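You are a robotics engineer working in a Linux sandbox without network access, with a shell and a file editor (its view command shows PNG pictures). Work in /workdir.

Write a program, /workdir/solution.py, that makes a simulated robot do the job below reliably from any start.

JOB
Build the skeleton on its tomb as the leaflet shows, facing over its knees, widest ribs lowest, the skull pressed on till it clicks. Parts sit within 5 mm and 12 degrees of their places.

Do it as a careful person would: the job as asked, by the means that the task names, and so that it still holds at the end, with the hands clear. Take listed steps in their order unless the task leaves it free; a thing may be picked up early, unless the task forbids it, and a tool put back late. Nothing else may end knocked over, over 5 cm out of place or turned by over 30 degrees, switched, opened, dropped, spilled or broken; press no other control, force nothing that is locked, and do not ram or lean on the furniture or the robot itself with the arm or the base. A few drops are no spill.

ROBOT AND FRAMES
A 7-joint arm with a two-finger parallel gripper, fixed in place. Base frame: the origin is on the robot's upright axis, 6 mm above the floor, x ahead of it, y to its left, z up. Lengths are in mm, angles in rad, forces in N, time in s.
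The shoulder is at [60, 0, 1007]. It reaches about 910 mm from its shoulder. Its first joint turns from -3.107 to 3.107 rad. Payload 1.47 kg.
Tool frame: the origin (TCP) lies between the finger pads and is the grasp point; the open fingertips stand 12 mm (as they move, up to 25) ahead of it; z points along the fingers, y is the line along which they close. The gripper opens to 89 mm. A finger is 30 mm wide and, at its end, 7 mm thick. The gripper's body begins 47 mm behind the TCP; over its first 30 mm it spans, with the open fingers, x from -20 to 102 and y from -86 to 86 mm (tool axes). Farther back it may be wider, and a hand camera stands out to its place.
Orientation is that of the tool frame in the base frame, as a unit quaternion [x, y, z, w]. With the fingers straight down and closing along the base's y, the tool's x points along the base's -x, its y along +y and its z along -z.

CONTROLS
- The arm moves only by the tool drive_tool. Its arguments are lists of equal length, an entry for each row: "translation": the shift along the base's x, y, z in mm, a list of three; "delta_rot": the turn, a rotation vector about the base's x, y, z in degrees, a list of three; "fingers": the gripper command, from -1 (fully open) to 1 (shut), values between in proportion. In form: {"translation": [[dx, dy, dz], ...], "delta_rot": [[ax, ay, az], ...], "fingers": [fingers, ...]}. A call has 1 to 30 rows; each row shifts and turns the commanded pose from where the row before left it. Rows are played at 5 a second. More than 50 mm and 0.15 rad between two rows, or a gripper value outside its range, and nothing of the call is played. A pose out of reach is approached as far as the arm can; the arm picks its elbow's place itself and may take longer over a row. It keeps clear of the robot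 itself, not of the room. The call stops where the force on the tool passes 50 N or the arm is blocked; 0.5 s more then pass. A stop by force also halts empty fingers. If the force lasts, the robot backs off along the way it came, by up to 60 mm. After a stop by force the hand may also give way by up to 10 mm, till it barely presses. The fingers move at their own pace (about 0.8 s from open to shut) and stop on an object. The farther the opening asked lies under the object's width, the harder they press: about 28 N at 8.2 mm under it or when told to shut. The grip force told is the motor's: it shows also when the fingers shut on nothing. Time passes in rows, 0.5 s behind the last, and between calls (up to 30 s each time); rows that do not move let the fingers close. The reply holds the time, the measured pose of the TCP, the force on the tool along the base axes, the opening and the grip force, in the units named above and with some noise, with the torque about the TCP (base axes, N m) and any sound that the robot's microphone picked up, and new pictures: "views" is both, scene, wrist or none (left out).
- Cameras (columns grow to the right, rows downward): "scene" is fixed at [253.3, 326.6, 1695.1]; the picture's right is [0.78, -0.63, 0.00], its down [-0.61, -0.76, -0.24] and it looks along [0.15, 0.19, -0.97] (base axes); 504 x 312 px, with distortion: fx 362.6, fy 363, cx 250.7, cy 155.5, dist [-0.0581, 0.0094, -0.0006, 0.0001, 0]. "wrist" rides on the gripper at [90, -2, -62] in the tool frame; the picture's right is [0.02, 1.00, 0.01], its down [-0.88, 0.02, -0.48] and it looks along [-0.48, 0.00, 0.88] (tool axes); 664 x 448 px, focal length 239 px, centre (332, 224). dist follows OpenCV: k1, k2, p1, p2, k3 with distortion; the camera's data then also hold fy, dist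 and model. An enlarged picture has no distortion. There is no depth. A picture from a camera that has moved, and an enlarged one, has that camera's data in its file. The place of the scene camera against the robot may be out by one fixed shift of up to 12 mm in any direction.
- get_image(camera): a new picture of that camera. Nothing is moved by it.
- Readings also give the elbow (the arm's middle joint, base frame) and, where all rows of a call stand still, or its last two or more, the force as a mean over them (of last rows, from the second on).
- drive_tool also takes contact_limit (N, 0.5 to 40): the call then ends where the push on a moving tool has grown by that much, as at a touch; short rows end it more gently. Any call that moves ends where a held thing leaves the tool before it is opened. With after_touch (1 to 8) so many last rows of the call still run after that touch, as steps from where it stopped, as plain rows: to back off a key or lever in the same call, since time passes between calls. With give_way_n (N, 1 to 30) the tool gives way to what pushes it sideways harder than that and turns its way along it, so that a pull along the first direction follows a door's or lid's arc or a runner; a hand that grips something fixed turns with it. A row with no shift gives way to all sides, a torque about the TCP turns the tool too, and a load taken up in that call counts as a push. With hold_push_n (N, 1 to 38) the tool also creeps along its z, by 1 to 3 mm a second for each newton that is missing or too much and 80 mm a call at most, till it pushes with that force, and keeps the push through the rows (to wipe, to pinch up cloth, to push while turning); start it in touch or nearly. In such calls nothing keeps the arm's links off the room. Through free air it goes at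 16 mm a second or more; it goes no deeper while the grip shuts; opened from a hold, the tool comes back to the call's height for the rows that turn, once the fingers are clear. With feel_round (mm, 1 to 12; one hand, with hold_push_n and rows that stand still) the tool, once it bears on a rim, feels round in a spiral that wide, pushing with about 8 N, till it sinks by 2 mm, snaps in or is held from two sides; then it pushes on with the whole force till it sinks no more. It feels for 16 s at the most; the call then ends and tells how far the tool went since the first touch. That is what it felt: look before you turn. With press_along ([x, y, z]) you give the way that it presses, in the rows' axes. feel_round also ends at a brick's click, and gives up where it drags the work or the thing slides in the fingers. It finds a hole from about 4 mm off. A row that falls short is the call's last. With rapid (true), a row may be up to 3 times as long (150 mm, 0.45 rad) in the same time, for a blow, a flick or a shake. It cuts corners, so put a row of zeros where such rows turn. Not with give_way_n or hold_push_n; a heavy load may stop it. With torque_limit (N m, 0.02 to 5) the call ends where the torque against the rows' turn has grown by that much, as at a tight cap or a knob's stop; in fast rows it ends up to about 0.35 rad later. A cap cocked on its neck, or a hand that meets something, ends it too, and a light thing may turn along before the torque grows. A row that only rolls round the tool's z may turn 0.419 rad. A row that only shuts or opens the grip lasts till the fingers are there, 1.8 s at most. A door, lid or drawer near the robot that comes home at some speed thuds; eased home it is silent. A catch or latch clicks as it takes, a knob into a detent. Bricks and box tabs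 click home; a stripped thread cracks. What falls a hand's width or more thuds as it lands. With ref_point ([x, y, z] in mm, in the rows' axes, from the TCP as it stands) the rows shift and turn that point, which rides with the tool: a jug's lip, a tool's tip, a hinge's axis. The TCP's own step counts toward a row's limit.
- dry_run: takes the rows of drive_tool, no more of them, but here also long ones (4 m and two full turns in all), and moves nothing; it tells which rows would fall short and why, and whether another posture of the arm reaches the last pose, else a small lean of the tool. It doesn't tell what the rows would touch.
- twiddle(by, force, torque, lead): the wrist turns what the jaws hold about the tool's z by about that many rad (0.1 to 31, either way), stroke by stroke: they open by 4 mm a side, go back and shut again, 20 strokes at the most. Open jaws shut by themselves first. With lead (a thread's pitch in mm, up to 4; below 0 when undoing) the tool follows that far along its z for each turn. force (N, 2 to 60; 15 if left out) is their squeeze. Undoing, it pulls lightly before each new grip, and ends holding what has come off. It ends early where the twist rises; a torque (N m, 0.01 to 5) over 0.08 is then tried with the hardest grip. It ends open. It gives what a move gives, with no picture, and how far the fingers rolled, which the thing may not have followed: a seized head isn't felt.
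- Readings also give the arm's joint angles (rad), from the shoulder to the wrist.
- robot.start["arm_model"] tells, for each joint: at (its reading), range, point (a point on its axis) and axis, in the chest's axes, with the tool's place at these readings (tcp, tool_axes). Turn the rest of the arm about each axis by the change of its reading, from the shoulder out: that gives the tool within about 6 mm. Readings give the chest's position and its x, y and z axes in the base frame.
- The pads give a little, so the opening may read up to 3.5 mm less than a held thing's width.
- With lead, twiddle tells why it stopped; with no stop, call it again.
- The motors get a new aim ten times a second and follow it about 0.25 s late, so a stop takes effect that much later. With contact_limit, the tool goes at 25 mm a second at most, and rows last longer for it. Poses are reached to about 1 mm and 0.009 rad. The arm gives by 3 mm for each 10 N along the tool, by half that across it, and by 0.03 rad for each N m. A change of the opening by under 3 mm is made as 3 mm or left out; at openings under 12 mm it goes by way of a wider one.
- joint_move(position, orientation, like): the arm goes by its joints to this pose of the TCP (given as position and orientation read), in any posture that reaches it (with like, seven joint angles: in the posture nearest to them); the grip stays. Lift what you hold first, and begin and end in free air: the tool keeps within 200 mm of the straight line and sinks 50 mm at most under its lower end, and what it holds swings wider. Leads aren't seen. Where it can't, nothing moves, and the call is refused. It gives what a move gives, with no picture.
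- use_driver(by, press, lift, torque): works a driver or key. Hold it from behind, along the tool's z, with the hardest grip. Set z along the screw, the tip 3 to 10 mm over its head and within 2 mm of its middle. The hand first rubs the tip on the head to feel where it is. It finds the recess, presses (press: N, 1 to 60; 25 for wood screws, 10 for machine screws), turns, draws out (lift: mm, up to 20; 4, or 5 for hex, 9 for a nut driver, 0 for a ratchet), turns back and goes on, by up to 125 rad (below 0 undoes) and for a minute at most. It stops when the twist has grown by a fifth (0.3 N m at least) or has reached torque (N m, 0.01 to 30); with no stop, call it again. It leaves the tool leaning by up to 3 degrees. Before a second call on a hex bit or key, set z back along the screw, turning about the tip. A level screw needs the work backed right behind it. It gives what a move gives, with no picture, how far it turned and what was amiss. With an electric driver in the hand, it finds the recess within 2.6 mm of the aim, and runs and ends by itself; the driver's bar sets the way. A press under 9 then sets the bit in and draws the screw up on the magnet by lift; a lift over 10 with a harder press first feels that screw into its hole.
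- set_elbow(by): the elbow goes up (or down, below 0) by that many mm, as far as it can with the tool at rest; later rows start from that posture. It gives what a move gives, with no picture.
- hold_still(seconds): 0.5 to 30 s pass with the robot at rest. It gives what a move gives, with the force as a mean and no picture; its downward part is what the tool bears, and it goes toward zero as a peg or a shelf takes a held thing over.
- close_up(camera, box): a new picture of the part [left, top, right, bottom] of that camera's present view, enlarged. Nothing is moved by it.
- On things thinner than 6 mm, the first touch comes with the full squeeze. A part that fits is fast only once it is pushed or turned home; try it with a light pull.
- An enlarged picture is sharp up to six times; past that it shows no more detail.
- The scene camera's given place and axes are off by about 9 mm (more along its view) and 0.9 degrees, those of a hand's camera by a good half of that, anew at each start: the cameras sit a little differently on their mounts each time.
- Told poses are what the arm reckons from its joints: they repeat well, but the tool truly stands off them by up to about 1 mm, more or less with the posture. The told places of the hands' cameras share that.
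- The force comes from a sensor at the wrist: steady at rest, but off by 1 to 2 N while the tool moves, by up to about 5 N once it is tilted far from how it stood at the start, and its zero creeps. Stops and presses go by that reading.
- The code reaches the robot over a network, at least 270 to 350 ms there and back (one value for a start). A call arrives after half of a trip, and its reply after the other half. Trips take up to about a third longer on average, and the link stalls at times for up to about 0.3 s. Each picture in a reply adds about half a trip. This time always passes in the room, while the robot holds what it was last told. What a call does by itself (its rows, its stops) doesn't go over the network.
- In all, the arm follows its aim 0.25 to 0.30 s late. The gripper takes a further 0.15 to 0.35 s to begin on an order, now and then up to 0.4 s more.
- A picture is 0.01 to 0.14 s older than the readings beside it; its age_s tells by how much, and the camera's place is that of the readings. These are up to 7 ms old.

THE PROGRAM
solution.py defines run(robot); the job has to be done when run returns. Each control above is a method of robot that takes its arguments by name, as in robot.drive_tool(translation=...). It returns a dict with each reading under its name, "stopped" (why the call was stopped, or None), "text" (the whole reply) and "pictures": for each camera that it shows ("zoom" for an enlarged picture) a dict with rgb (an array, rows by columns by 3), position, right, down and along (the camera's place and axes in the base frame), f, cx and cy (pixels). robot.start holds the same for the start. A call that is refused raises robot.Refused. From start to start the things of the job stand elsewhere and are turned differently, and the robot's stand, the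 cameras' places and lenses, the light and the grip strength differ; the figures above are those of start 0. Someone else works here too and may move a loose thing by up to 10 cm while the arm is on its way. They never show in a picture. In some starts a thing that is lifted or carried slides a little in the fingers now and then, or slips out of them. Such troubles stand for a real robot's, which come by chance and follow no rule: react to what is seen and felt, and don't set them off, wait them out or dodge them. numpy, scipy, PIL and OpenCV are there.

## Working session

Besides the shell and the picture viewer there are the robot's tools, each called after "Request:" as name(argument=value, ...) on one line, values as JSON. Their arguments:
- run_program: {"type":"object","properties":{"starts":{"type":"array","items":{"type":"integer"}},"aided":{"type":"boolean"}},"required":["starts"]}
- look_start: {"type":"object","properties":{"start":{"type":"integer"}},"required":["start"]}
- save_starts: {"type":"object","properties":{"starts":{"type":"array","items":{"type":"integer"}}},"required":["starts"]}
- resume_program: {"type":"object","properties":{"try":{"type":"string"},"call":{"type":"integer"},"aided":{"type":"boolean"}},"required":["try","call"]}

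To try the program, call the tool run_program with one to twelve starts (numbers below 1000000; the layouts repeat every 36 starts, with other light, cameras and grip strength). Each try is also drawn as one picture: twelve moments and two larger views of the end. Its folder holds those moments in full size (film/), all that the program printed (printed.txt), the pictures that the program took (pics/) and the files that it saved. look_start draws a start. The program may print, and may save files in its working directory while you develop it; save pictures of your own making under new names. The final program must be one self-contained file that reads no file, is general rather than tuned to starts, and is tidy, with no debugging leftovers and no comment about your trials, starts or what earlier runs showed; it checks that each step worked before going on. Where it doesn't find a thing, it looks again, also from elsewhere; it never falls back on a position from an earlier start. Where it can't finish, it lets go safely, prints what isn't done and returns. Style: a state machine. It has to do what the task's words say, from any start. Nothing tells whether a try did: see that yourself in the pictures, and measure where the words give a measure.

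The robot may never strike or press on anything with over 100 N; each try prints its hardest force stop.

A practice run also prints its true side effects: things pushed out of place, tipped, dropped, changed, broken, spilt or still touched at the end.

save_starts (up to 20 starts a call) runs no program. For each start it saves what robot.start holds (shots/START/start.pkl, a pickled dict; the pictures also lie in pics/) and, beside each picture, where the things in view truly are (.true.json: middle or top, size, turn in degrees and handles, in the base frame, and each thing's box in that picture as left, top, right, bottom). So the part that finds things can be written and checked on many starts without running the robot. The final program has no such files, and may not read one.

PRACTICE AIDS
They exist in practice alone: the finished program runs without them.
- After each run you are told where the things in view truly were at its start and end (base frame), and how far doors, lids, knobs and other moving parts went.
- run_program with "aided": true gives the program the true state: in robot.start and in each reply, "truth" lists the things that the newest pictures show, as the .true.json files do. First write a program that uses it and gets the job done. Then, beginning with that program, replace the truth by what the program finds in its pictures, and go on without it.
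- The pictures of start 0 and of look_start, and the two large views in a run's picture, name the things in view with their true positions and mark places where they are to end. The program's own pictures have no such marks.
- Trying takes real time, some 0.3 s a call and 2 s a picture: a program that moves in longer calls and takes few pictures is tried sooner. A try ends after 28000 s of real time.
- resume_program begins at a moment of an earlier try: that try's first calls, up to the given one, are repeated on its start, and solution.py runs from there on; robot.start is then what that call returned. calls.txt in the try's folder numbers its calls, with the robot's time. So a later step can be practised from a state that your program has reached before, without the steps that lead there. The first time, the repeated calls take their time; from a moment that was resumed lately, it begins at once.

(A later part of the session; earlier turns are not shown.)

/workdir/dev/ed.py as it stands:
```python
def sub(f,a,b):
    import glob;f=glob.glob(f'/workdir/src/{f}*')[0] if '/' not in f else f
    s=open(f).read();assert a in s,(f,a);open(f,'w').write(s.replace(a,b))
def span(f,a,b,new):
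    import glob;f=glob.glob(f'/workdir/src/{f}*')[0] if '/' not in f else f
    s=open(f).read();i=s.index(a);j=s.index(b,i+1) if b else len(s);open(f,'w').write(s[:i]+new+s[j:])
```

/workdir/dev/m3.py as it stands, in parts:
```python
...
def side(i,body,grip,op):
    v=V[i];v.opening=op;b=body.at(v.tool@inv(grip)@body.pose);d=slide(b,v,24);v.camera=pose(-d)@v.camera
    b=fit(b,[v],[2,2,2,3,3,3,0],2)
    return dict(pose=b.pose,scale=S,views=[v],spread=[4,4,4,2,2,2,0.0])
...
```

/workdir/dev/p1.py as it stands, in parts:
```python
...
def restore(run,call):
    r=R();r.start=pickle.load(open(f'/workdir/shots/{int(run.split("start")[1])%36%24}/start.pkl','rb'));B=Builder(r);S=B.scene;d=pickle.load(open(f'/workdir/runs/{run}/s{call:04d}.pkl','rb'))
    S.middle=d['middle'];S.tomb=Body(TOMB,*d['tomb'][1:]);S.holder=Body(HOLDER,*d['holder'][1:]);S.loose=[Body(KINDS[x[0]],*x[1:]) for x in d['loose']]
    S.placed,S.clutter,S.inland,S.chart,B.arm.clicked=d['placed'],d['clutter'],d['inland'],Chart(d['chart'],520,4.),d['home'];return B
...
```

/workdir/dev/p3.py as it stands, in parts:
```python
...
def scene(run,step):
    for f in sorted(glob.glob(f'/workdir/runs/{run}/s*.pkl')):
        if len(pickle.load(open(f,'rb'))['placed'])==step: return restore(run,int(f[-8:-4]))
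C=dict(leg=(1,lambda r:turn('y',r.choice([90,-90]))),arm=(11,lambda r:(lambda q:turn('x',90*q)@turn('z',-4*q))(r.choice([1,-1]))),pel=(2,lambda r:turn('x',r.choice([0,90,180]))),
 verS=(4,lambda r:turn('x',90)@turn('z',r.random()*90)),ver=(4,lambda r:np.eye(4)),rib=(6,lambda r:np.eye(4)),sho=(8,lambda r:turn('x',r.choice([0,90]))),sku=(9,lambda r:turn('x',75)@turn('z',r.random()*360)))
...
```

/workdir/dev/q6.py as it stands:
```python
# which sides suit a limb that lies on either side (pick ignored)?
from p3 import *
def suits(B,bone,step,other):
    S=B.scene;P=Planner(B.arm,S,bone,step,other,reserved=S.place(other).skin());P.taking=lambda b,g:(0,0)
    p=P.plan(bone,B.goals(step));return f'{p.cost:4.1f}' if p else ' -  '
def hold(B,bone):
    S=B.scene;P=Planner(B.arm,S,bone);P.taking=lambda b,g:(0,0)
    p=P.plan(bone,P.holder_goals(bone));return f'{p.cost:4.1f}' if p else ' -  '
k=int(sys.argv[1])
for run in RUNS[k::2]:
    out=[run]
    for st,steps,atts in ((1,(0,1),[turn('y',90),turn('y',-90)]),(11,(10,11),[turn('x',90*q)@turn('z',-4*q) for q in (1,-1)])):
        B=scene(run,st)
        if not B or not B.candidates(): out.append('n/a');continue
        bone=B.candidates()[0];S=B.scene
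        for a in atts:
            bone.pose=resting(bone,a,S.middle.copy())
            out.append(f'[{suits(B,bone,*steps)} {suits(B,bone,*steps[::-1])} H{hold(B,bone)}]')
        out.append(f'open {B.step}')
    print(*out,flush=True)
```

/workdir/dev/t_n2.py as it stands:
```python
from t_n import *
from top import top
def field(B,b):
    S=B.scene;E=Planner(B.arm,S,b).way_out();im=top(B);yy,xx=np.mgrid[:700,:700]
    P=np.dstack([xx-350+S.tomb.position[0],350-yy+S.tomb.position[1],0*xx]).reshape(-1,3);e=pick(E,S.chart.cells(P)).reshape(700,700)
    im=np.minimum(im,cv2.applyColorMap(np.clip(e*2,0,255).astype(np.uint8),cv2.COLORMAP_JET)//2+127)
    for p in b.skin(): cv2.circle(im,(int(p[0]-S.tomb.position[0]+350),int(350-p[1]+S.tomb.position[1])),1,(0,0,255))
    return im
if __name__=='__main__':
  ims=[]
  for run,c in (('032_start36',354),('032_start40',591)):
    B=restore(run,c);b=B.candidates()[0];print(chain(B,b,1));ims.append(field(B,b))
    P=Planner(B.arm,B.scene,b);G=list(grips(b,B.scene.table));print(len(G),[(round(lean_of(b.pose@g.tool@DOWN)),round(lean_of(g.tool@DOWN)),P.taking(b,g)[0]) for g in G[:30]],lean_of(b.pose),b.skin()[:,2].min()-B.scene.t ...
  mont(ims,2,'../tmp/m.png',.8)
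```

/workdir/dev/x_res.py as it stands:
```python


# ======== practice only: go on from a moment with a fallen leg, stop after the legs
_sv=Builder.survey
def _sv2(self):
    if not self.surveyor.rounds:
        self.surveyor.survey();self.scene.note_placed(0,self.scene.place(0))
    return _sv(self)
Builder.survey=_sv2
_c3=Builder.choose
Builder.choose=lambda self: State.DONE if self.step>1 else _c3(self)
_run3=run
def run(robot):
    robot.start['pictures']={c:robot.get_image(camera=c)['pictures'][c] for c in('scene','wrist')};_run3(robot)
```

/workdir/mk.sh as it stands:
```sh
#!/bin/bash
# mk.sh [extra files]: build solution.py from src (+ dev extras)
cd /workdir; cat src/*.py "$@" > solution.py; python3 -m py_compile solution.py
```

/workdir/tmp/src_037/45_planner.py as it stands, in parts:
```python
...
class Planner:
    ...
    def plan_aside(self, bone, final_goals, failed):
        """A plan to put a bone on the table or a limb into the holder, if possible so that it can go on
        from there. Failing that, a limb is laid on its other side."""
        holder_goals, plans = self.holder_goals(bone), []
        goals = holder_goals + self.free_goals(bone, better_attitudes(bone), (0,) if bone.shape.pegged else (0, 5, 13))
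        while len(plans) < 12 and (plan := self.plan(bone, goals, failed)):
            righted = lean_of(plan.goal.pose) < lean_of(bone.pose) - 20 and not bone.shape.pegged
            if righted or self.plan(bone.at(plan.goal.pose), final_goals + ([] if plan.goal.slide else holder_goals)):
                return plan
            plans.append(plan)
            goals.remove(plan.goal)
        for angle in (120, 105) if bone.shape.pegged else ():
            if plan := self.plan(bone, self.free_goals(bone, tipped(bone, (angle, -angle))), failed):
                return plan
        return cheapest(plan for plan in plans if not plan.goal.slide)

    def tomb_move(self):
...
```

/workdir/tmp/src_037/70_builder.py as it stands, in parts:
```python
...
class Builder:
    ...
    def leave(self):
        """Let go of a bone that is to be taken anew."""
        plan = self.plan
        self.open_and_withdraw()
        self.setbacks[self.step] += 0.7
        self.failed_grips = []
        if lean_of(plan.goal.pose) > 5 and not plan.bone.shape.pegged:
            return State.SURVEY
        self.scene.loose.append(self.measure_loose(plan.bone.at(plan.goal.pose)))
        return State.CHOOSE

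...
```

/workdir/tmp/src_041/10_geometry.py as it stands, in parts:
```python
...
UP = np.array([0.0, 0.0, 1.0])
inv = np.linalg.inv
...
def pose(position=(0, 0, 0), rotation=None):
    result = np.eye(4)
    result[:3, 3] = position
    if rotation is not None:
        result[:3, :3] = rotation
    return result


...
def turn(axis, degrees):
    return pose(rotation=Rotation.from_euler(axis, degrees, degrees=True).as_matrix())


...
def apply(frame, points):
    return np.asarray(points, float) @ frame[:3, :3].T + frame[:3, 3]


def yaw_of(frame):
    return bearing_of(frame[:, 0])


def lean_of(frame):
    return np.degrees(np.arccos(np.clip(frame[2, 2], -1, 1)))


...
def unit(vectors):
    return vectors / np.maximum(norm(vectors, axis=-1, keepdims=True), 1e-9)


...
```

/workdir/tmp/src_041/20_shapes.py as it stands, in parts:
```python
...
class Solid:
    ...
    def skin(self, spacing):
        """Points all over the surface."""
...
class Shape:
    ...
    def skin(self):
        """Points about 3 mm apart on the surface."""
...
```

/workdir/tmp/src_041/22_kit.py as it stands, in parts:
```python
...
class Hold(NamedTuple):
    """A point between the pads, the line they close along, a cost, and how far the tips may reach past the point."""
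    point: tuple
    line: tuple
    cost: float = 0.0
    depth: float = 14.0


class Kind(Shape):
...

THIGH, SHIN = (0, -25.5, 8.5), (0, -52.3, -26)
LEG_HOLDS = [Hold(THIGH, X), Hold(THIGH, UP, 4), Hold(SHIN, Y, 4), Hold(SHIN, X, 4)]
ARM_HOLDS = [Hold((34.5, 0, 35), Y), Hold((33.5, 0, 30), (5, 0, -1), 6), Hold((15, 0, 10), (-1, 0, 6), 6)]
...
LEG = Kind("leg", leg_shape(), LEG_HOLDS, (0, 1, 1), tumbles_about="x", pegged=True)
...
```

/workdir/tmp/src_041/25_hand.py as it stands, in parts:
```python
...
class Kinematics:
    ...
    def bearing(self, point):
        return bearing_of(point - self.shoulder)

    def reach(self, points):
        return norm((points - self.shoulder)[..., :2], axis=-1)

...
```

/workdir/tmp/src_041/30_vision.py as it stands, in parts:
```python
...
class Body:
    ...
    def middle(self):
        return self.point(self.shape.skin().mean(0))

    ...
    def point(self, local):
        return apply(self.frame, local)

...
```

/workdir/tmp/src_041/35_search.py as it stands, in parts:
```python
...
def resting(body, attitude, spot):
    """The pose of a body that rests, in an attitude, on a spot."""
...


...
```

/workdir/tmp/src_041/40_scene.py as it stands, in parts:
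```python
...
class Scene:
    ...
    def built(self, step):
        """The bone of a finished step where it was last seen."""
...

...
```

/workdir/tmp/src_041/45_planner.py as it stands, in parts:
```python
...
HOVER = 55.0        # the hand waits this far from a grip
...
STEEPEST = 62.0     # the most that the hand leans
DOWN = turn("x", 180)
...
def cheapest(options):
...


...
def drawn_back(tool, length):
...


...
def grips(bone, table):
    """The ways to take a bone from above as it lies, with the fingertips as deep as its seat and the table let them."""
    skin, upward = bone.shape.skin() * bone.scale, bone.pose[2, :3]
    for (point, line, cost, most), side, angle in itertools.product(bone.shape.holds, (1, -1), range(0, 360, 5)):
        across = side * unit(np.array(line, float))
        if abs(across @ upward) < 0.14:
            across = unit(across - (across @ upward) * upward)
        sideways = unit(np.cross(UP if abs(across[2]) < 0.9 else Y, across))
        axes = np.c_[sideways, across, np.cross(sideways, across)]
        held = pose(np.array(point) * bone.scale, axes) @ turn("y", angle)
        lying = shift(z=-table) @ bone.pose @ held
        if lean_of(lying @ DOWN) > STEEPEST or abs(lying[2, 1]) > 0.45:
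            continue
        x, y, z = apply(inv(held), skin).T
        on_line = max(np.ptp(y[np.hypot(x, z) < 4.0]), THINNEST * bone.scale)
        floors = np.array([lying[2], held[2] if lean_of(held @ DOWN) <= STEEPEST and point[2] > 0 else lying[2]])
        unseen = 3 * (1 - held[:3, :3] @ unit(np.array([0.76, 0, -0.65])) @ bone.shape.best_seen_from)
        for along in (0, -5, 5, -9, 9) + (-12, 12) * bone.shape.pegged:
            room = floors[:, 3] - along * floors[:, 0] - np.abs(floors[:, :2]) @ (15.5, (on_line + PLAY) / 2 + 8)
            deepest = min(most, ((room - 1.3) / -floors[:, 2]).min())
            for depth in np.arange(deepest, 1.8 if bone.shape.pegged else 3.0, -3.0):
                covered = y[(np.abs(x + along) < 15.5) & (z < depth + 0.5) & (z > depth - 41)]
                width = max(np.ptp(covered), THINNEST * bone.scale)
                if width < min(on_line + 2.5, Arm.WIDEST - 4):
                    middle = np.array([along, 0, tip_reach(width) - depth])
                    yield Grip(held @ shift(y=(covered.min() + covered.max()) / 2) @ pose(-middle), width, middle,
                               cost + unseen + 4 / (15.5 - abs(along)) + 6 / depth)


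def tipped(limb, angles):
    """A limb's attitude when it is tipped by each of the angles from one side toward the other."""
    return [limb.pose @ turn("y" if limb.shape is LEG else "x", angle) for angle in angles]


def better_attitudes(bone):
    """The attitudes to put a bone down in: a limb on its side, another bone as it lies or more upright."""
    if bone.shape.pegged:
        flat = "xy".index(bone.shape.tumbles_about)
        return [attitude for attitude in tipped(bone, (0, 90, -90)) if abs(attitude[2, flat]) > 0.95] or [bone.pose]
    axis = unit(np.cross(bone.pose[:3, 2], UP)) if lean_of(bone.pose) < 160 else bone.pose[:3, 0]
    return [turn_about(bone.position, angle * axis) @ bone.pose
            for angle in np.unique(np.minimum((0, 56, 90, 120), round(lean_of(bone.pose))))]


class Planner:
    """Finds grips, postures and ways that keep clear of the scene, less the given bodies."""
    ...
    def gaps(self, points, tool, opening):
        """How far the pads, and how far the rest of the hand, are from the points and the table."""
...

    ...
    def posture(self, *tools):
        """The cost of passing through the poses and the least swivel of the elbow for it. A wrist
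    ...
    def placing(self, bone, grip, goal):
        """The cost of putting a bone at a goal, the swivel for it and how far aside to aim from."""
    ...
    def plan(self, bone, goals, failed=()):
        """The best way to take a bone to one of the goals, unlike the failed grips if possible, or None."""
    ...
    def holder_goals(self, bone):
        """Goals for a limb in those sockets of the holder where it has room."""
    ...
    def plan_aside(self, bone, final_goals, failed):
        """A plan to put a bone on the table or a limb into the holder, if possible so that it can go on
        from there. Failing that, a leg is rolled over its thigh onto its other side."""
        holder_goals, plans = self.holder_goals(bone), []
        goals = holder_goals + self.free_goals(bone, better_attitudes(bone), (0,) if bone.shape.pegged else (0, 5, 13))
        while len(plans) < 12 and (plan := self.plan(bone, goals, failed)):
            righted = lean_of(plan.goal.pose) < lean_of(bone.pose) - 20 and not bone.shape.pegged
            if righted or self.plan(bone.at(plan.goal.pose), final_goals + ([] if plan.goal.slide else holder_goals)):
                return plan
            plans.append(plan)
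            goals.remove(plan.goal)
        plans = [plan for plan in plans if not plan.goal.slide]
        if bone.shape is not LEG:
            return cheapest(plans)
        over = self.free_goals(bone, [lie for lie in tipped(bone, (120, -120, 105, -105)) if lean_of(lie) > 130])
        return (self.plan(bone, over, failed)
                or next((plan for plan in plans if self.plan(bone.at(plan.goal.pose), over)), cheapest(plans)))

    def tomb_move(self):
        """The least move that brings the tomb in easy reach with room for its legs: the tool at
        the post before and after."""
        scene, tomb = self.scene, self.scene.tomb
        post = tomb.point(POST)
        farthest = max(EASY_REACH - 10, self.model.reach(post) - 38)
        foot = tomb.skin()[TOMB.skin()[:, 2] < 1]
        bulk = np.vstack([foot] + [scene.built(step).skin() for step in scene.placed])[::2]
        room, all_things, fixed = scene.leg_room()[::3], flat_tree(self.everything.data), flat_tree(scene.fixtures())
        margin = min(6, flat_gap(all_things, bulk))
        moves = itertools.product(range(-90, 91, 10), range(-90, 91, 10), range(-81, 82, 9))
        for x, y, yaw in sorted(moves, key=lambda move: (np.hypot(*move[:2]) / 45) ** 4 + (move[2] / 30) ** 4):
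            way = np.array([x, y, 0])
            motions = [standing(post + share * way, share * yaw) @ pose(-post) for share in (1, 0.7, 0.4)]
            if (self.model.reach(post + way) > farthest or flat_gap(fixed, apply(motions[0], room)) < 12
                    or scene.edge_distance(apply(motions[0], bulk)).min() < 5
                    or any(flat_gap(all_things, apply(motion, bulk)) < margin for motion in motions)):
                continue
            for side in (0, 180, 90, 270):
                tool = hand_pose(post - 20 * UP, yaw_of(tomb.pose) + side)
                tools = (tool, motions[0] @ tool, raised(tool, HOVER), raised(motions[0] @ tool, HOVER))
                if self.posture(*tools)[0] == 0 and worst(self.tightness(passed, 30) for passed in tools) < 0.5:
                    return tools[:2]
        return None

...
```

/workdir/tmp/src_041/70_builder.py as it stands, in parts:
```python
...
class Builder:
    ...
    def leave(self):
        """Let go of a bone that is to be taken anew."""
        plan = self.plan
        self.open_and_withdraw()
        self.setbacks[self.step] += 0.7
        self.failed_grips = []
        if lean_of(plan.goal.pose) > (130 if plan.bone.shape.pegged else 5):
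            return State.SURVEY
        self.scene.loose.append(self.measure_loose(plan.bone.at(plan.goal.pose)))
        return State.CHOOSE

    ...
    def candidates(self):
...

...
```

View /workdir/runs/044_start73/film.png

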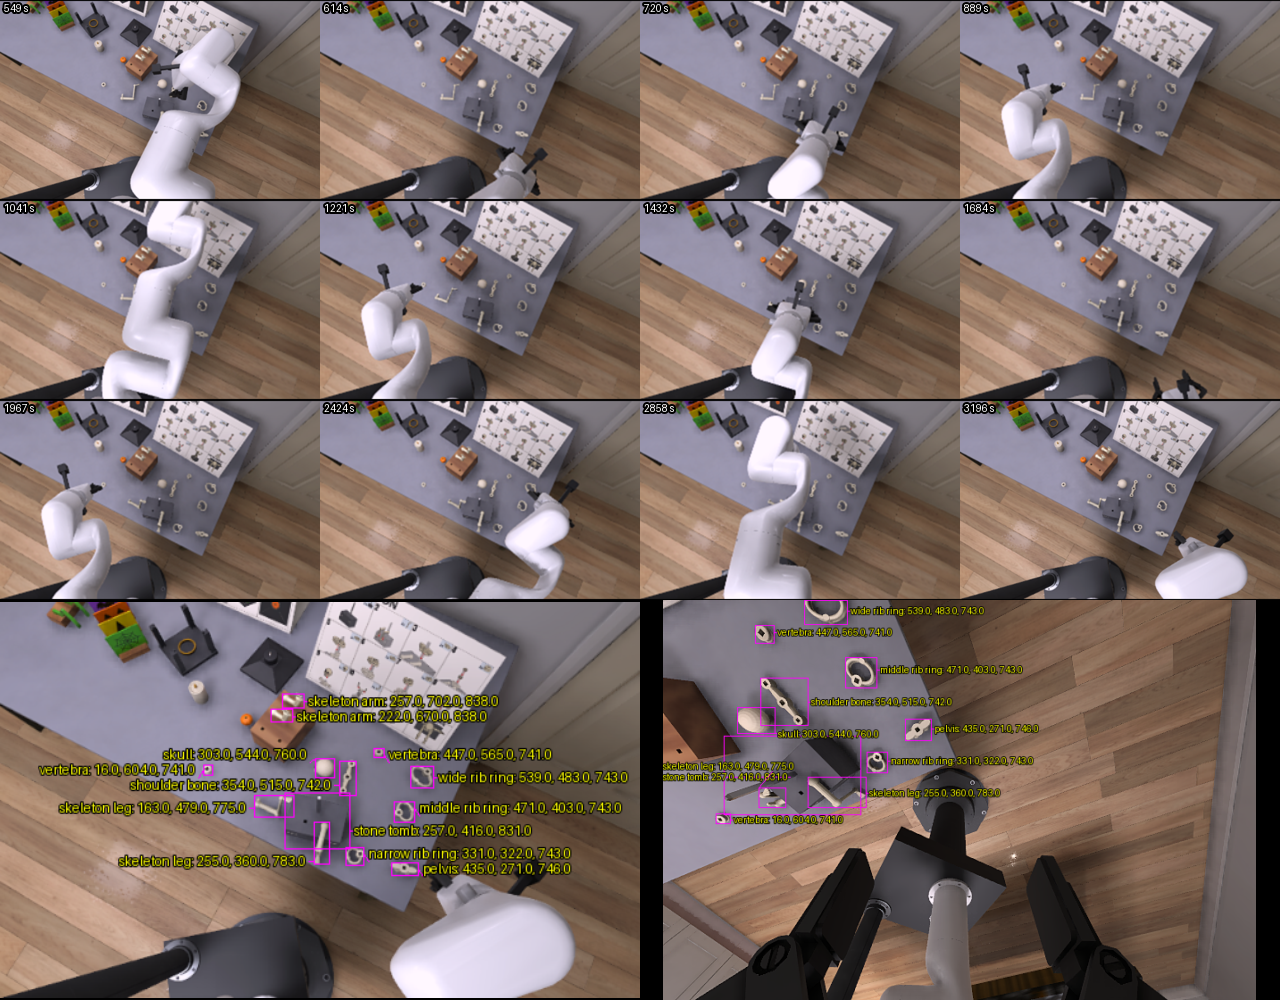

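```bash
cd /workdir/dev && ls ../runs/044_start73/s0*.pkl | tr '\n' ' '; cat > q7.py <<'EOF'
from p3 import *
for f in sorted(glob.glob('../runs/044_start73/s0[23]*.pkl')):
    B=restore('044_start73',int(f[-8:-4]))
    if B.candidates(): print(f[-8:-4],B.candidates()[0].pose[2,:3])
def why(B,bone):
    S=B.scene;P=Planner(B.arm,S,bone);G=list(grips(bone,S.table));H=P.holder_goals(bone)
    print('holder',S.holder.position,yaw_of(S.holder.pose),'reach',B.arm.model.reach(S.holder.position),'bearing',B.arm.model.bearing(S.holder.position),'scale',S.scale)
    things=[('tomb',S.tomb),('holder',S.holder)]+[(x.shape.name,x) for x in S.loose if x is not bone]+[(str(s),S.built(s)) for s in S.placed]
    for g in H:
        loc=inv(S.holder.pose)@g.pose;C=Counter()
        for gr in G:
            tool=g.pose@gr.tool
            if lean_of(tool@DOWN)>STEEPEST: continue
            if P.gaps(bone.skin(),bone.pose@gr.tool,gr.width)[1]<1: continue
            c=P.placing(bone,gr,g)[0];k='ok'
            if c==np.inf:
                hit=[n for n,b in things if min(P.gaps(b.skin(),tool,gr.opening-4))<1.1]
                k=','.join(hit) or ('posture' if P.posture(tool,drawn_back(tool,HOVER))[0]==np.inf else 'other')
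            C[(int(round(lean_of(tool@DOWN))),k)]+=1
        print(loc[:2,3].round(),round(yaw_of(loc)),sorted(C.items()))
B=restore('039_start73',343);why(B,B.candidates()[0])
for run in('032_start42','032_start36'):
    B=scene(run,1);bone=B.candidates()[0];bone.pose=resting(bone,turn('y',90),B.scene.middle.copy());why(B,bone)
EOF
python3 q7.py
```

```text
../runs/044_start73/s0263.pkl ../runs/044_start73/s0281.pkl ../runs/044_start73/s0369.pkl ../runs/044_start73/s0387.pkl ../runs/044_start73/s0524.pkl ../runs/044_start73/s0679.pkl ../runs/044_start73/s0755.pkl ../runs/044_start73/s0760.pkl ../runs/044_start73/s0937.pkl 0263 [1.   0.02 0.  ]
0281 [ 1.    0.01 -0.01]
0369 [ 1.    0.02 -0.  ]
0387 [ 1.    0.02 -0.01]
holder [223.39 667.28 738.34] -47.374434224024974 reach 686.9578166342054 bearing 76.22341409334052 scale 1.067221810731839
[ 26. -47.] 0 [((35, 'tomb'), 2), ((40, 'tomb'), 2), ((45, 'tomb'), 3), ((50, 'tomb'), 6), ((55, 'tomb'), 3), ((55, 'tomb,holder,arm,arm,pelvis,shoulder bone,skull,vertebra,narrow rib ring,middle rib ring,wide rib ring,vertebra,0'), 3), ((60, 'tomb'), 3), ((60, 'tomb,holder,arm,arm,pelvis,shoulder bone,skull,vertebra,narrow rib ring,middle rib ring,wide rib ring,vertebra,0'), 3)]
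[ 26. -47.] 90 [((35, 'holder,arm,arm'), 2), ((40, 'holder,arm,arm'), 2), ((45, 'holder,arm,arm'), 3), ((50, 'holder,arm'), 6), ((55, 'holder,arm'), 3), ((55, 'tomb,holder,arm,arm,pelvis,shoulder bone,skull,vertebra,narrow rib ring,middle rib ring,wide rib ring,vertebra,0'), 3), ((60, 'holder,arm'), 3), ((60, 'tomb,holder,arm,arm,pelvis,shoulder bone,skull,vertebra,narrow rib ring,middle rib ring,wide rib ring,vertebra,0'), 3)]
[-26. -47.] 0 [((35, 'holder'), 2), ((40, 'holder'), 2), ((45, 'tomb,holder'), 3), ((50, 'tomb,holder'), 6), ((55, 'tomb,holder'), 3), ((55, 'tomb,holder,arm,arm,pelvis,shoulder bone,skull,vertebra,narrow rib ring,middle rib ring,wide rib ring,vertebra,0'), 3), ((60, 'tomb,holder'), 3), ((60, 'tomb,holder,arm,arm,pelvis,shoulder bone,skull,vertebra,narrow rib ring,middle rib ring,wide rib ring,vertebra,0'), 3)]
holder [385.15 572.43 750.28] -70.57599849574737 reach 658.3071086165027 bearing 60.401150213136134 scale 1.0364607747802856
[ 25. -45.] 0 [((30, 'holder'), 2), ((35, 'holder'), 2), ((40, 'holder'), 3), ((45, 'holder'), 4), ((50, 'holder'), 6), ((55, 'holder'), 3), ((55, 'tomb,holder,arm,arm,skull,pelvis,shoulder bone,vertebra,narrow rib ring,wide rib ring,middle rib ring,vertebra,0'), 3), ((60, 'holder'), 4), ((60, 'tomb,holder,arm,arm,skull,pelvis,shoulder bone,vertebra,narrow rib ring,wide rib ring,middle rib ring,vertebra,0'), 4)]
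[-25. -45.] 0 [((30, 'posture'), 2), ((35, 'posture'), 2), ((40, 'posture'), 3), ((45, 'posture'), 4), ((50, 'posture'), 6), ((55, 'posture'), 3), ((55, 'tomb,holder,arm,arm,skull,pelvis,shoulder bone,vertebra,narrow rib ring,wide rib ring,middle rib ring,vertebra,0'), 3), ((60, 'posture'), 4), ((60, 'tomb,holder,arm,arm,skull,pelvis,shoulder bone,vertebra,narrow rib ring,wide rib ring,middle rib ring,vertebra,0'), 4)]
[-25. -45.] -90 [((30, 'holder,arm'), 2), ((35, 'holder,arm'), 2), ((40, 'holder,arm,arm'), 3), ((45, 'holder,arm,arm'), 4), ((50, 'holder,arm,arm'), 6), ((55, 'holder,arm,arm'), 3), ((55, 'tomb,holder,arm,arm,skull,pelvis,shoulder bone,vertebra,narrow rib ring,wide rib ring,middle rib ring,vertebra,0'), 3), ((60, 'holder,arm,arm'), 4), ((60, 'tomb,holder,arm,arm,skull,pelvis,shoulder bone,vertebra,narrow rib ring,wide rib ring,middle rib ring,vertebra,0'), 4)]
holder [317.55 637.52 733.62] -45.958314879599804 reach 687.49275235405 bearing 67.99927482956407 scale 0.963558837031981
[ 23. -42.] 0 [((30, 'holder'), 2), ((35, 'holder'), 2), ((40, 'holder'), 3), ((45, 'holder'), 3), ((50, 'holder'), 6), ((55, 'holder'), 3), ((55, 'tomb,holder,arm,arm,skull,pelvis,narrow rib ring,middle rib ring,shoulder bone,vertebra,vertebra,wide rib ring,0'), 3), ((60, 'holder'), 3), ((60, 'tomb,holder,arm,arm,skull,pelvis,narrow rib ring,middle rib ring,shoulder bone,vertebra,vertebra,wide rib ring,0'), 3)]
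[-23. -42.] 0 [((30, 'posture'), 2), ((35, 'posture'), 2), ((40, 'posture'), 3), ((45, 'posture'), 3), ((50, 'posture'), 6), ((55, 'posture'), 3), ((55, 'tomb,holder,arm,arm,skull,pelvis,narrow rib ring,middle rib ring,shoulder bone,vertebra,vertebra,wide rib ring,0'), 3), ((60, 'posture'), 3), ((60, 'tomb,holder,arm,arm,skull,pelvis,narrow rib ring,middle rib ring,shoulder bone,vertebra,vertebra,wide rib ring,0'), 3)]
```

```bash
cd /workdir/dev && python3 - <<'EOF'
from ed import *
sub('22','''THIGH, SHIN = (0, -25.5, 8.5), (0, -52.3, -26)
LEG_HOLDS = [Hold(THIGH, X), Hold(THIGH, UP, 4), Hold(SHIN, Y, 4), Hold(SHIN, X, 4)]''','''THIGH, SHIN, UNDER_KNEE = (0, -25.5, 8.5), (0, -52.3, -26), (0, -51.5, -15)
LEG_HOLDS = [Hold(THIGH, X), Hold(THIGH, UP, 4), Hold(SHIN, Y, 4), Hold(SHIN, X, 4), Hold(UNDER_KNEE, Y, 6)]''')
sub('/workdir/dev/q6.py',",(11,(10,11),[turn('x',90*q)@turn('z',-4*q) for q in (1,-1)]))",",)")
EOF
(timeout 570 python3 q6.py 0 > ../tmp/a.txt 2>&1 & timeout 570 python3 q6.py 1 > ../tmp/b.txt 2>&1; wait); cat ../tmp/a.txt ../tmp/b.txt; python3 q7.py | sed -E "s/, \(\([0-9]+, 'tomb,holder,arm,arm,[a-z ,0]*'\), [0-9]\)//g"
```

```text
031_start14 [ -    -   H 8.1] [ -    -   H 8.1] open 1
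031_start16 [ -    -   H 8.3] [ -    -   H 8.4] open 1
031_start18 [ -    -   H 8.2] [ -    -   H 8.1] open 0
031_start20 [ -    -   H 8.8] [ -    -   H 9.1] open 0
031_start22 [ -    -   H 8.5] [ -    -   H 8.2] open 1
032_start22 [ -    -   H 8.5] [ -    -   H 8.2] open 1
032_start37 [ -    -   H 9.1] [ -    -   H 9.3] open 1
032_start40 [ -    -   H 9.4] [ -    -   H 8.4] open 1
032_start42 [ -    -   H -  ] [ -    -   H 8.4] open 1
032_start44 [ -    -   H 8.6] [ -    -   H 9.2] open 1
032_start46 [ -    -   H 8.1] [ -    -   H 8.3] open 1
031_start15 [ -    -   H 9.4] [ -    -   H 8.5] open 0
031_start17 [ -    -   H 8.3] [ -    -   H 8.1] open 0
031_start2 [ -    -   H 8.3] [ -    -   H 8.5] open 1
031_start21 [ -    -   H 8.5] [ -    -   H 8.2] open 0
031_start23 [ -    -   H 8.5] [ -    -   H 9.5] open 1
032_start36 [ -    -   H -  ] [ -    -   H 8.9] open 1
032_start39 [ -    -   H 8.4] [ -    -   H 8.4] open 0
032_start41 [ -    -   H 8.6] [ -    -   H 8.4] open 1
032_start43 [ -    -   H 8.3] [ -    -   H 8.6] open 0
032_start45 [ -    -   H 8.5] [ -    -   H 8.7] open 1
032_start47 [ -    -   H 8.4] [ -    -   H 8.2] open 1
0263 [1.   0.02 0.  ]
0281 [ 1.    0.01 -0.01]
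0369 [ 1.    0.02 -0.  ]
0387 [ 1.    0.02 -0.01]
holder [223.39 667.28 738.34] -47.374434224024974 reach 686.9578166342054 bearing 76.22341409334052 scale 1.067221810731839
[ 26. -47.] 0 [((35, 'holder'), 2), ((35, 'tomb'), 2), ((40, 'holder'), 3), ((40, 'tomb'), 2), ((45, 'holder'), 3), ((45, 'tomb'), 3), ((50, 'holder'), 6), ((50, 'tomb'), 6), ((55, 'holder'), 6), ((55, 'tomb'), 3), ((60, 'tomb'), 3), ((60, 'tomb,holder'), 1)]
[ 26. -47.] 90 [((35, 'holder,arm,arm'), 4), ((40, 'holder,arm,arm'), 5), ((45, 'holder,arm,arm'), 6), ((50, 'holder,arm'), 6), ((50, 'holder,arm,arm'), 6), ((55, 'holder,arm'), 3), ((55, 'holder,arm,arm'), 6), ((60, 'holder,arm'), 3), ((60, 'holder,arm,arm'), 1)]
[-26. -47.] 0 [((35, 'holder'), 2), ((35, 'holder,arm'), 2), ((40, 'holder'), 2), ((40, 'holder,arm'), 3), ((45, 'holder,arm'), 3), ((45, 'tomb,holder'), 3), ((50, 'holder,arm'), 6), ((50, 'tomb,holder'), 6), ((55, 'holder,arm'), 6), ((55, 'tomb,holder'), 3), ((60, 'holder,arm'), 1), ((60, 'tomb,holder'), 3)]
holder [385.15 572.43 750.28] -70.57599849574737 reach 658.3071086165027 bearing 60.401150213136134 scale 1.0364607747802856
[ 25. -45.] 0 [((30, 'holder'), 2), ((30, 'holder,arm'), 1), ((35, 'holder'), 2), ((35, 'holder,arm'), 2), ((40, 'holder'), 3), ((40, 'holder,arm'), 2), ((45, 'holder'), 4), ((50, 'holder'), 6), ((55, 'holder'), 3), ((60, 'holder'), 4)]
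[-25. -45.] 0 [((30, 'holder'), 1), ((30, 'posture'), 2), ((35, 'holder'), 2), ((35, 'posture'), 2), ((40, 'holder'), 2), ((40, 'posture'), 3), ((45, 'posture'), 4), ((50, 'posture'), 6), ((55, 'posture'), 3), ((60, 'posture'), 4)]
[-25. -45.] -90 [((30, 'holder,arm'), 2), ((30, 'holder,arm,arm'), 1), ((35, 'holder,arm'), 2), ((35, 'holder,arm,arm'), 2), ((40, 'holder,arm,arm'), 5), ((45, 'holder,arm,arm'), 4), ((50, 'holder,arm,arm'), 6), ((55, 'holder,arm,arm'), 3), ((60, 'holder,arm,arm'), 4)]
holder [317.55 637.52 733.62] -45.958314879599804 reach 687.49275235405 bearing 67.99927482956407 scale 0.963558837031981
[ 23. -42.] 0 [((30, 'holder'), 2), ((30, 'holder,arm'), 2), ((35, 'holder'), 2), ((35, 'holder,arm'), 2), ((40, 'holder'), 3), ((40, 'holder,arm'), 3), ((45, 'holder'), 3), ((45, 'holder,arm'), 3), ((50, 'holder'), 6), ((50, 'holder,arm'), 5), ((50, 'holder,arm,wide rib ring'), 1), ((55, 'holder'), 3), ((55, 'holder,arm'), 3), ((55, 'holder,arm,wide rib ring'), 2), ((60, 'holder'), 3), ((60, 'holder,arm'), 3)]
[-23. -42.] 0 [((30, 'holder'), 2), ((30, 'posture'), 2), ((35, 'holder'), 2), ((35, 'posture'), 2), ((40, 'holder'), 3), ((40, 'posture'), 3), ((45, 'holder'), 3), ((45, 'posture'), 3), ((50, 'holder'), 6), ((50, 'posture'), 6), ((55, 'holder'), 5), ((55, 'posture'), 3), ((60, 'holder'), 3), ((60, 'posture'), 3)]
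```

```bash
cd /workdir/dev && python3 - <<'EOF'
from ed import *
sub('45','''        x, y, z = apply(inv(held), skin).T
''','''        near = apply(inv(held), skin)
        x, y, z = near[np.abs(near[:, 1]) < (22 if bone.shape is LEG else np.inf)].T
''')
EOF
(timeout 570 python3 q6.py 0 > ../tmp/a.txt 2>&1 & timeout 570 python3 q6.py 1 > ../tmp/b.txt 2>&1; wait); cat ../tmp/a.txt ../tmp/b.txt; python3 q7.py | sed -E "s/, \(\([0-9]+, 'tomb,holder,arm,arm,[a-z ,0]*'\), [0-9]+\)//g" | cut -c1-400
```

```text
031_start14 [ -    -   H 8.1] [16.2  -   H 8.1] open 1
031_start16 [ -    -   H 8.3] [ -    -   H 8.4] open 1
031_start18 [ -   12.9 H 8.2] [13.9  -   H 8.1] open 0
031_start20 [ -    -   H 8.8] [12.2  -   H 9.1] open 0
031_start22 [ -   11.4 H 8.5] [11.4  -   H 8.2] open 1
032_start22 [ -   11.4 H 8.5] [11.4  -   H 8.2] open 1
032_start37 [ -   11.3 H 9.1] [11.3  -   H 9.3] open 1
032_start40 [ -    -   H 9.4] [14.1  -   H 8.4] open 1
032_start42 [ -    -   H10.8] [ -    -   H 8.4] open 1
032_start44 [ -    -   H 8.6] [12.2  -   H 9.2] open 1
032_start46 [ -    -   H 8.1] [14.3  -   H 8.3] open 1
031_start15 [ -    -   H 9.4] [11.0  -   H 8.5] open 0
031_start17 [ -   12.8 H 8.3] [13.8  -   H 8.1] open 0
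031_start2 [ -    -   H 8.3] [ -    -   H 8.5] open 1
031_start21 [ -    -   H 8.5] [14.4  -   H 8.2] open 0
031_start23 [ -   11.0 H 8.5] [11.0  -   H 9.5] open 1
032_start36 [ -   11.6 H10.9] [11.6  -   H 8.9] open 1
032_start39 [ -   11.4 H 8.4] [11.4  -   H 8.4] open 0
032_start41 [ -   11.4 H 8.6] [ -    -   H 8.4] open 1
032_start43 [ -   12.7 H 8.3] [12.7  -   H 8.6] open 0
032_start45 [ -    -   H 8.5] [15.6  -   H 8.7] open 1
032_start47 [ -   13.1 H 8.4] [13.1  -   H 8.2] open 1
0263 [1.   0.02 0.  ]
0281 [ 1.    0.01 -0.01]
0369 [ 1.    0.02 -0.  ]
0387 [ 1.    0.02 -0.01]
holder [223.39 667.28 738.34] -47.374434224024974 reach 686.9578166342054 bearing 76.22341409334052 scale 1.067221810731839
[ 26. -47.] 0 [((30, 'ok'), 5), ((35, 'ok'), 3), ((35, 'tomb'), 3), ((40, 'tomb'), 6), ((45, 'tomb'), 6), ((50, 'tomb'), 12), ((55, 'tomb'), 9), ((60, 'tomb'), 6)]
[ 26. -47.] 90 [((30, 'holder,arm,arm'), 5), ((35, 'holder,arm,arm'), 6), ((40, 'holder,arm,arm'), 6), ((45, 'holder,arm,arm'), 6), ((50, 'holder,arm'), 6), ((50, 'holder,arm,arm'), 6), ((55, 'holder,arm'), 7), ((55, 'holder,arm,arm'), 2), ((60, 'holder,arm'), 6)]
[-26. -47.] 0 [((30, 'holder'), 2), ((30, 'ok'), 3), ((35, 'holder'), 3), ((35, 'ok'), 3), ((40, 'holder'), 4), ((40, 'ok'), 2), ((45, 'holder'), 3), ((45, 'tomb,holder'), 3), ((50, 'tomb,holder'), 12), ((55, 'tomb,holder'), 9), ((60, 'tomb,holder'), 6)]
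holder [385.15 572.43 750.28] -70.57599849574737 reach 658.3071086165027 bearing 60.401150213136134 scale 1.0364607747802856
[ 25. -45.] 0 [((30, 'holder'), 2), ((30, 'ok'), 3), ((35, 'holder'), 3), ((35, 'posture'), 3), ((40, 'holder'), 4), ((40, 'posture'), 2), ((45, 'holder'), 8), ((50, 'holder'), 12), ((55, 'holder'), 9), ((60, 'holder'), 9)]
[-25. -45.] 0 [((30, 'posture'), 5), ((35, 'posture'), 6), ((40, 'posture'), 6), ((45, 'posture'), 8), ((50, 'posture'), 12), ((55, 'posture'), 9), ((60, 'posture'), 9)]
[-25. -45.] -90 [((30, 'arm'), 1), ((30, 'holder'), 2), ((30, 'holder,arm'), 2), ((35, 'holder'), 3), ((35, 'holder,arm'), 3), ((40, 'holder'), 2), ((40, 'holder,arm'), 1), ((40, 'holder,arm,arm'), 3), ((45, 'holder'), 1), ((45, 'holder,arm'), 2), ((45, 'holder,arm,arm'), 5), ((50, 'holder,arm,arm'), 12), ((55, 'holder,arm,arm'), 9), ((60, 'holder,arm,arm'), 9)]
holder [317.55 637.52 733.62] -45.958314879599804 reach 687.49275235405 bearing 67.99927482956407 scale 0.963558837031981
[ 23. -42.] 0 [((30, 'holder'), 2), ((30, 'ok'), 2), ((35, 'holder'), 2), ((35, 'ok'), 2), ((40, 'holder'), 3), ((40, 'posture'), 3), ((45, 'holder'), 5), ((45, 'posture'), 1), ((50, 'holder'), 12), ((55, 'holder'), 9), ((60, 'holder'), 6)]
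[-23. -42.] 0 [((30, 'posture'), 4), ((35, 'posture'), 4), ((40, 'posture'), 6), ((45, 'posture'), 6), ((50, 'posture'), 12), ((55, 'posture'), 9), ((60, 'posture'), 6)]
```

```bash
cd /workdir/dev && python3 - <<'EOF'
from ed import *
sub('45','''        near = apply(inv(held), skin)
        x, y, z = near[np.abs(near[:, 1]) < (22 if bone.shape is LEG else np.inf)].T
''','''        local = apply(inv(held), skin)
        x, y, z = local[np.abs(local[:, 1]) < hold.span].T
''')
sub('45','''    for (point, line, cost, most), side, angle in itertools.product(bone.shape.holds, (1, -1), range(0, 360, 5)):
        across = side * unit(np.array(line, float))''','''    for hold, side, angle in itertools.product(bone.shape.holds, (1, -1), range(0, 360, 5)):
        across = side * unit(np.array(hold.line, float))''')
sub('45','pose(np.array(point) * bone.scale, axes)','pose(np.array(hold.point) * bone.scale, axes)')
sub('45','<= STEEPEST and point[2] > 0 else','<= STEEPEST and hold.point[2] > 0 else')
sub('45','deepest = min(most, ','deepest = min(hold.depth, ')
sub('45','cost + unseen + 4 /','hold.cost + unseen + 4 /')
sub('22','''    """A point between the pads, the line they close along, a cost, and how far the tips may reach past the point."""
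''','''    """A point between the pads, the line they close along, a cost, how far the tips may reach past
    the point, and how far along the line the bone counts as between the pads."""
''')
sub('22','''    depth: float = 14.0
''','''    depth: float = 14.0
    span: float = np.inf
''')
sub('22','''LEG_HOLDS = [Hold(THIGH, X), Hold(THIGH, UP, 4), Hold(SHIN, Y, 4), Hold(SHIN, X, 4), Hold(UNDER_KNEE, Y, 6)]''',
'''LEG_HOLDS = [Hold(THIGH, X), Hold(THIGH, UP, 4), Hold(SHIN, X, 4),
             Hold(SHIN, Y, 4, span=22), Hold(UNDER_KNEE, Y, 6, span=22)]''')
span('45','''        plans = [plan for plan in plans if not plan.goal.slide]''','''
    def tomb_move''','''        return cheapest(plan for plan in plans if not plan.goal.slide)
''')
sub('45','''        """A plan to put a bone on the table or a limb into the holder, if possible so that it can go on
        from there. Failing that, a leg is rolled over its thigh onto its other side."""''','''        """A plan to put a bone on the table or a limb into the holder, if possible so that it can go on from there."""''')
span('45','def tipped(','def better_attitudes','')
sub('45','''        return [attitude for attitude in tipped(bone, (0, 90, -90)) if abs(attitude[2, flat]) > 0.95] or [bone.pose]
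''','''        tipped = [bone.pose @ turn("yx"[flat], angle) for angle in (0, 90, -90)]
        return [attitude for attitude in tipped if abs(attitude[2, flat]) > 0.95] or [bone.pose]
''')
sub('70','''        if lean_of(plan.goal.pose) > (130 if plan.bone.shape.pegged else 5):''','''        if lean_of(plan.goal.pose) > 5 and not plan.bone.shape.pegged:''')
EOF
awk 'length>120' ../src/*.py; (timeout 570 python3 p3.py 0 leg > ../tmp/a.txt 2>&1 & timeout 570 python3 p3.py 1 leg > ../tmp/b.txt 2>&1; wait); cat ../tmp/a.txt ../tmp/b.txt; cd ..; ./mk.sh dev/dbg.py dev/x_res.py
```

```text
leg 21 / 22 0: A0/0 H30/60 ok0/0 | 1: A0/0 ok60/30 | 2: H30/60 ok0/0 18s | 3: H35/55 ok0/0 | 4: A0/0 H30/60 ok5/5 | 5: H35/55 ok5/5 | 6: A0/0 ok55/35 | 7: A5/5 H30/60 ok0/0 | 8: H45/45 ok0/0 | 9: D84@0 H40/50 ok0/0 | 10: H30/60 ok0/0 | 11: H55/35 ok0/0 27s | 12: A35/35 H40/50 ok0/0 | 13: H30/60 ok0/0 | 14: H40/50 ok0/0 | 15: A0/0 H30/60 ok0/0 | 16: A5/5 A0/0 A0/0 A0/0 A0/0 A0/0 33s | 17: H40/50 ok5/5 | 18: A50/50 H30/60 ok0/0 | 19: A0/0 H40/50 ok0/0 | 20: A0/0 H35/55 ok0/0 | 21: A0/0 H40/50 ok0/0
leg 21 / 22 0: A0/0 H30/60 ok0/0 | 1: A0/0 H40/50 ok0/0 | 2: H40/50 ok0/0 17s | 3: H40/50 ok0/0 | 4: A5/5 ok60/30 | 5: H35/55 ok5/5 | 6: A0/0 ok55/35 | 7: A0/0 H40/50 ok0/0 | 8: A0/0 ok60/30 | 9: A0/0 H30/60 ok5/5 | 11: A5/5 H55/35 ok0/0 50s | 12: A5/5 H40/50 ok0/0 | 13: H35/55 ok0/0 | 14: H35/55 ok0/0 | 15: A0/0 H30/60 ok0/0 | 16: A0/0 A0/0 A0/0 A0/0 A0/0 A0/0 41s | 17: H40/50 ok5/5 | 18: D78@0 A0/0 H35/55 ok0/0 19s | 19: A5/5 H40/50 ok0/0 | 20: A0/0 H40/50 ok0/0 | 21: H35/55 ok0/0
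```

Request:
resume_program(try="039_start73", call=298, aided=true)

```text
start 73: the program ran to its end; ended at 1863 s after 626 calls; force stops 0; side effects: none; picture: runs/045_start73/film.png
truly, at the start (base frame, mm): stone tomb middle [257.0, 416.0, 831.0], turned -26.0 degrees; pelvis middle [435.0, 271.0, 746.0], turned 153.0 degrees; vertebra middle [447.0, 565.0, 741.0], turned -20.0 degrees; vertebra middle [235.0, 349.0, 741.0], turned 122.0 degrees; wide rib ring middle [539.0, 483.0, 743.0], turned -63.0 degrees; middle rib ring middle [471.0, 403.0, 743.0], turned 92.0 degrees; narrow rib ring middle [331.0, 322.0, 743.0], turned -84.0 degrees; shoulder bone middle [354.0, 515.0, 742.0], turned 61.0 degrees; skeleton leg middle [148.0, 626.0, 783.0], turned -46.0 degrees; skeleton arm middle [223.0, 668.0, 838.0], turned -46.0 degrees; skeleton leg middle [184.0, 589.0, 783.0], turned -46.0 degrees; skeleton arm middle [258.0, 701.0, 838.0], turned -46.0 degrees; skull middle [303.0, 544.0, 760.0], turned -134.0 degrees; limb holder middle [226.0, 665.0, 773.0], turned -46.0 degrees
truly, at the end (base frame, mm): stone tomb middle [257.0, 416.0, 831.0], turned -26.0 degrees; pelvis middle [435.0, 271.0, 746.0], turned 153.0 degrees; vertebra middle [447.0, 565.0, 741.0], turned -20.0 degrees; vertebra middle [16.0, 604.0, 741.0], turned 122.0 degrees; wide rib ring middle [539.0, 483.0, 743.0], turned -63.0 degrees; middle rib ring middle [471.0, 403.0, 743.0], turned 92.0 degrees; narrow rib ring middle [331.0, 322.0, 743.0], turned -84.0 degrees; shoulder bone middle [354.0, 515.0, 742.0], turned 61.0 degrees; skeleton leg middle [255.0, 360.0, 783.0], turned -26.0 degrees; skeleton arm middle [222.0, 670.0, 838.0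], turned -48.0 degrees; skeleton leg middle [121.0, 538.0, 743.0], turned -37.0 degrees; skeleton arm middle [257.0, 702.0, 838.0], turned -48.0 degrees; skull middle [303.0, 544.0, 760.0], turned -134.0 degrees; limb holder middle [224.0, 666.0, 773.0], turned -48.0 degrees; pumpkin knob middle [134.0, 716.0, 750.0], turned -172.0 degrees; battery candle middle [25.0, 808.0, 771.0], turned 94.0 degrees
Not done: leg, pelvis, vertebra, vertebra, wide rib ring, middle rib ring, narrow rib ring, shoulder bone, skull, arm, arm, the skull's click
```

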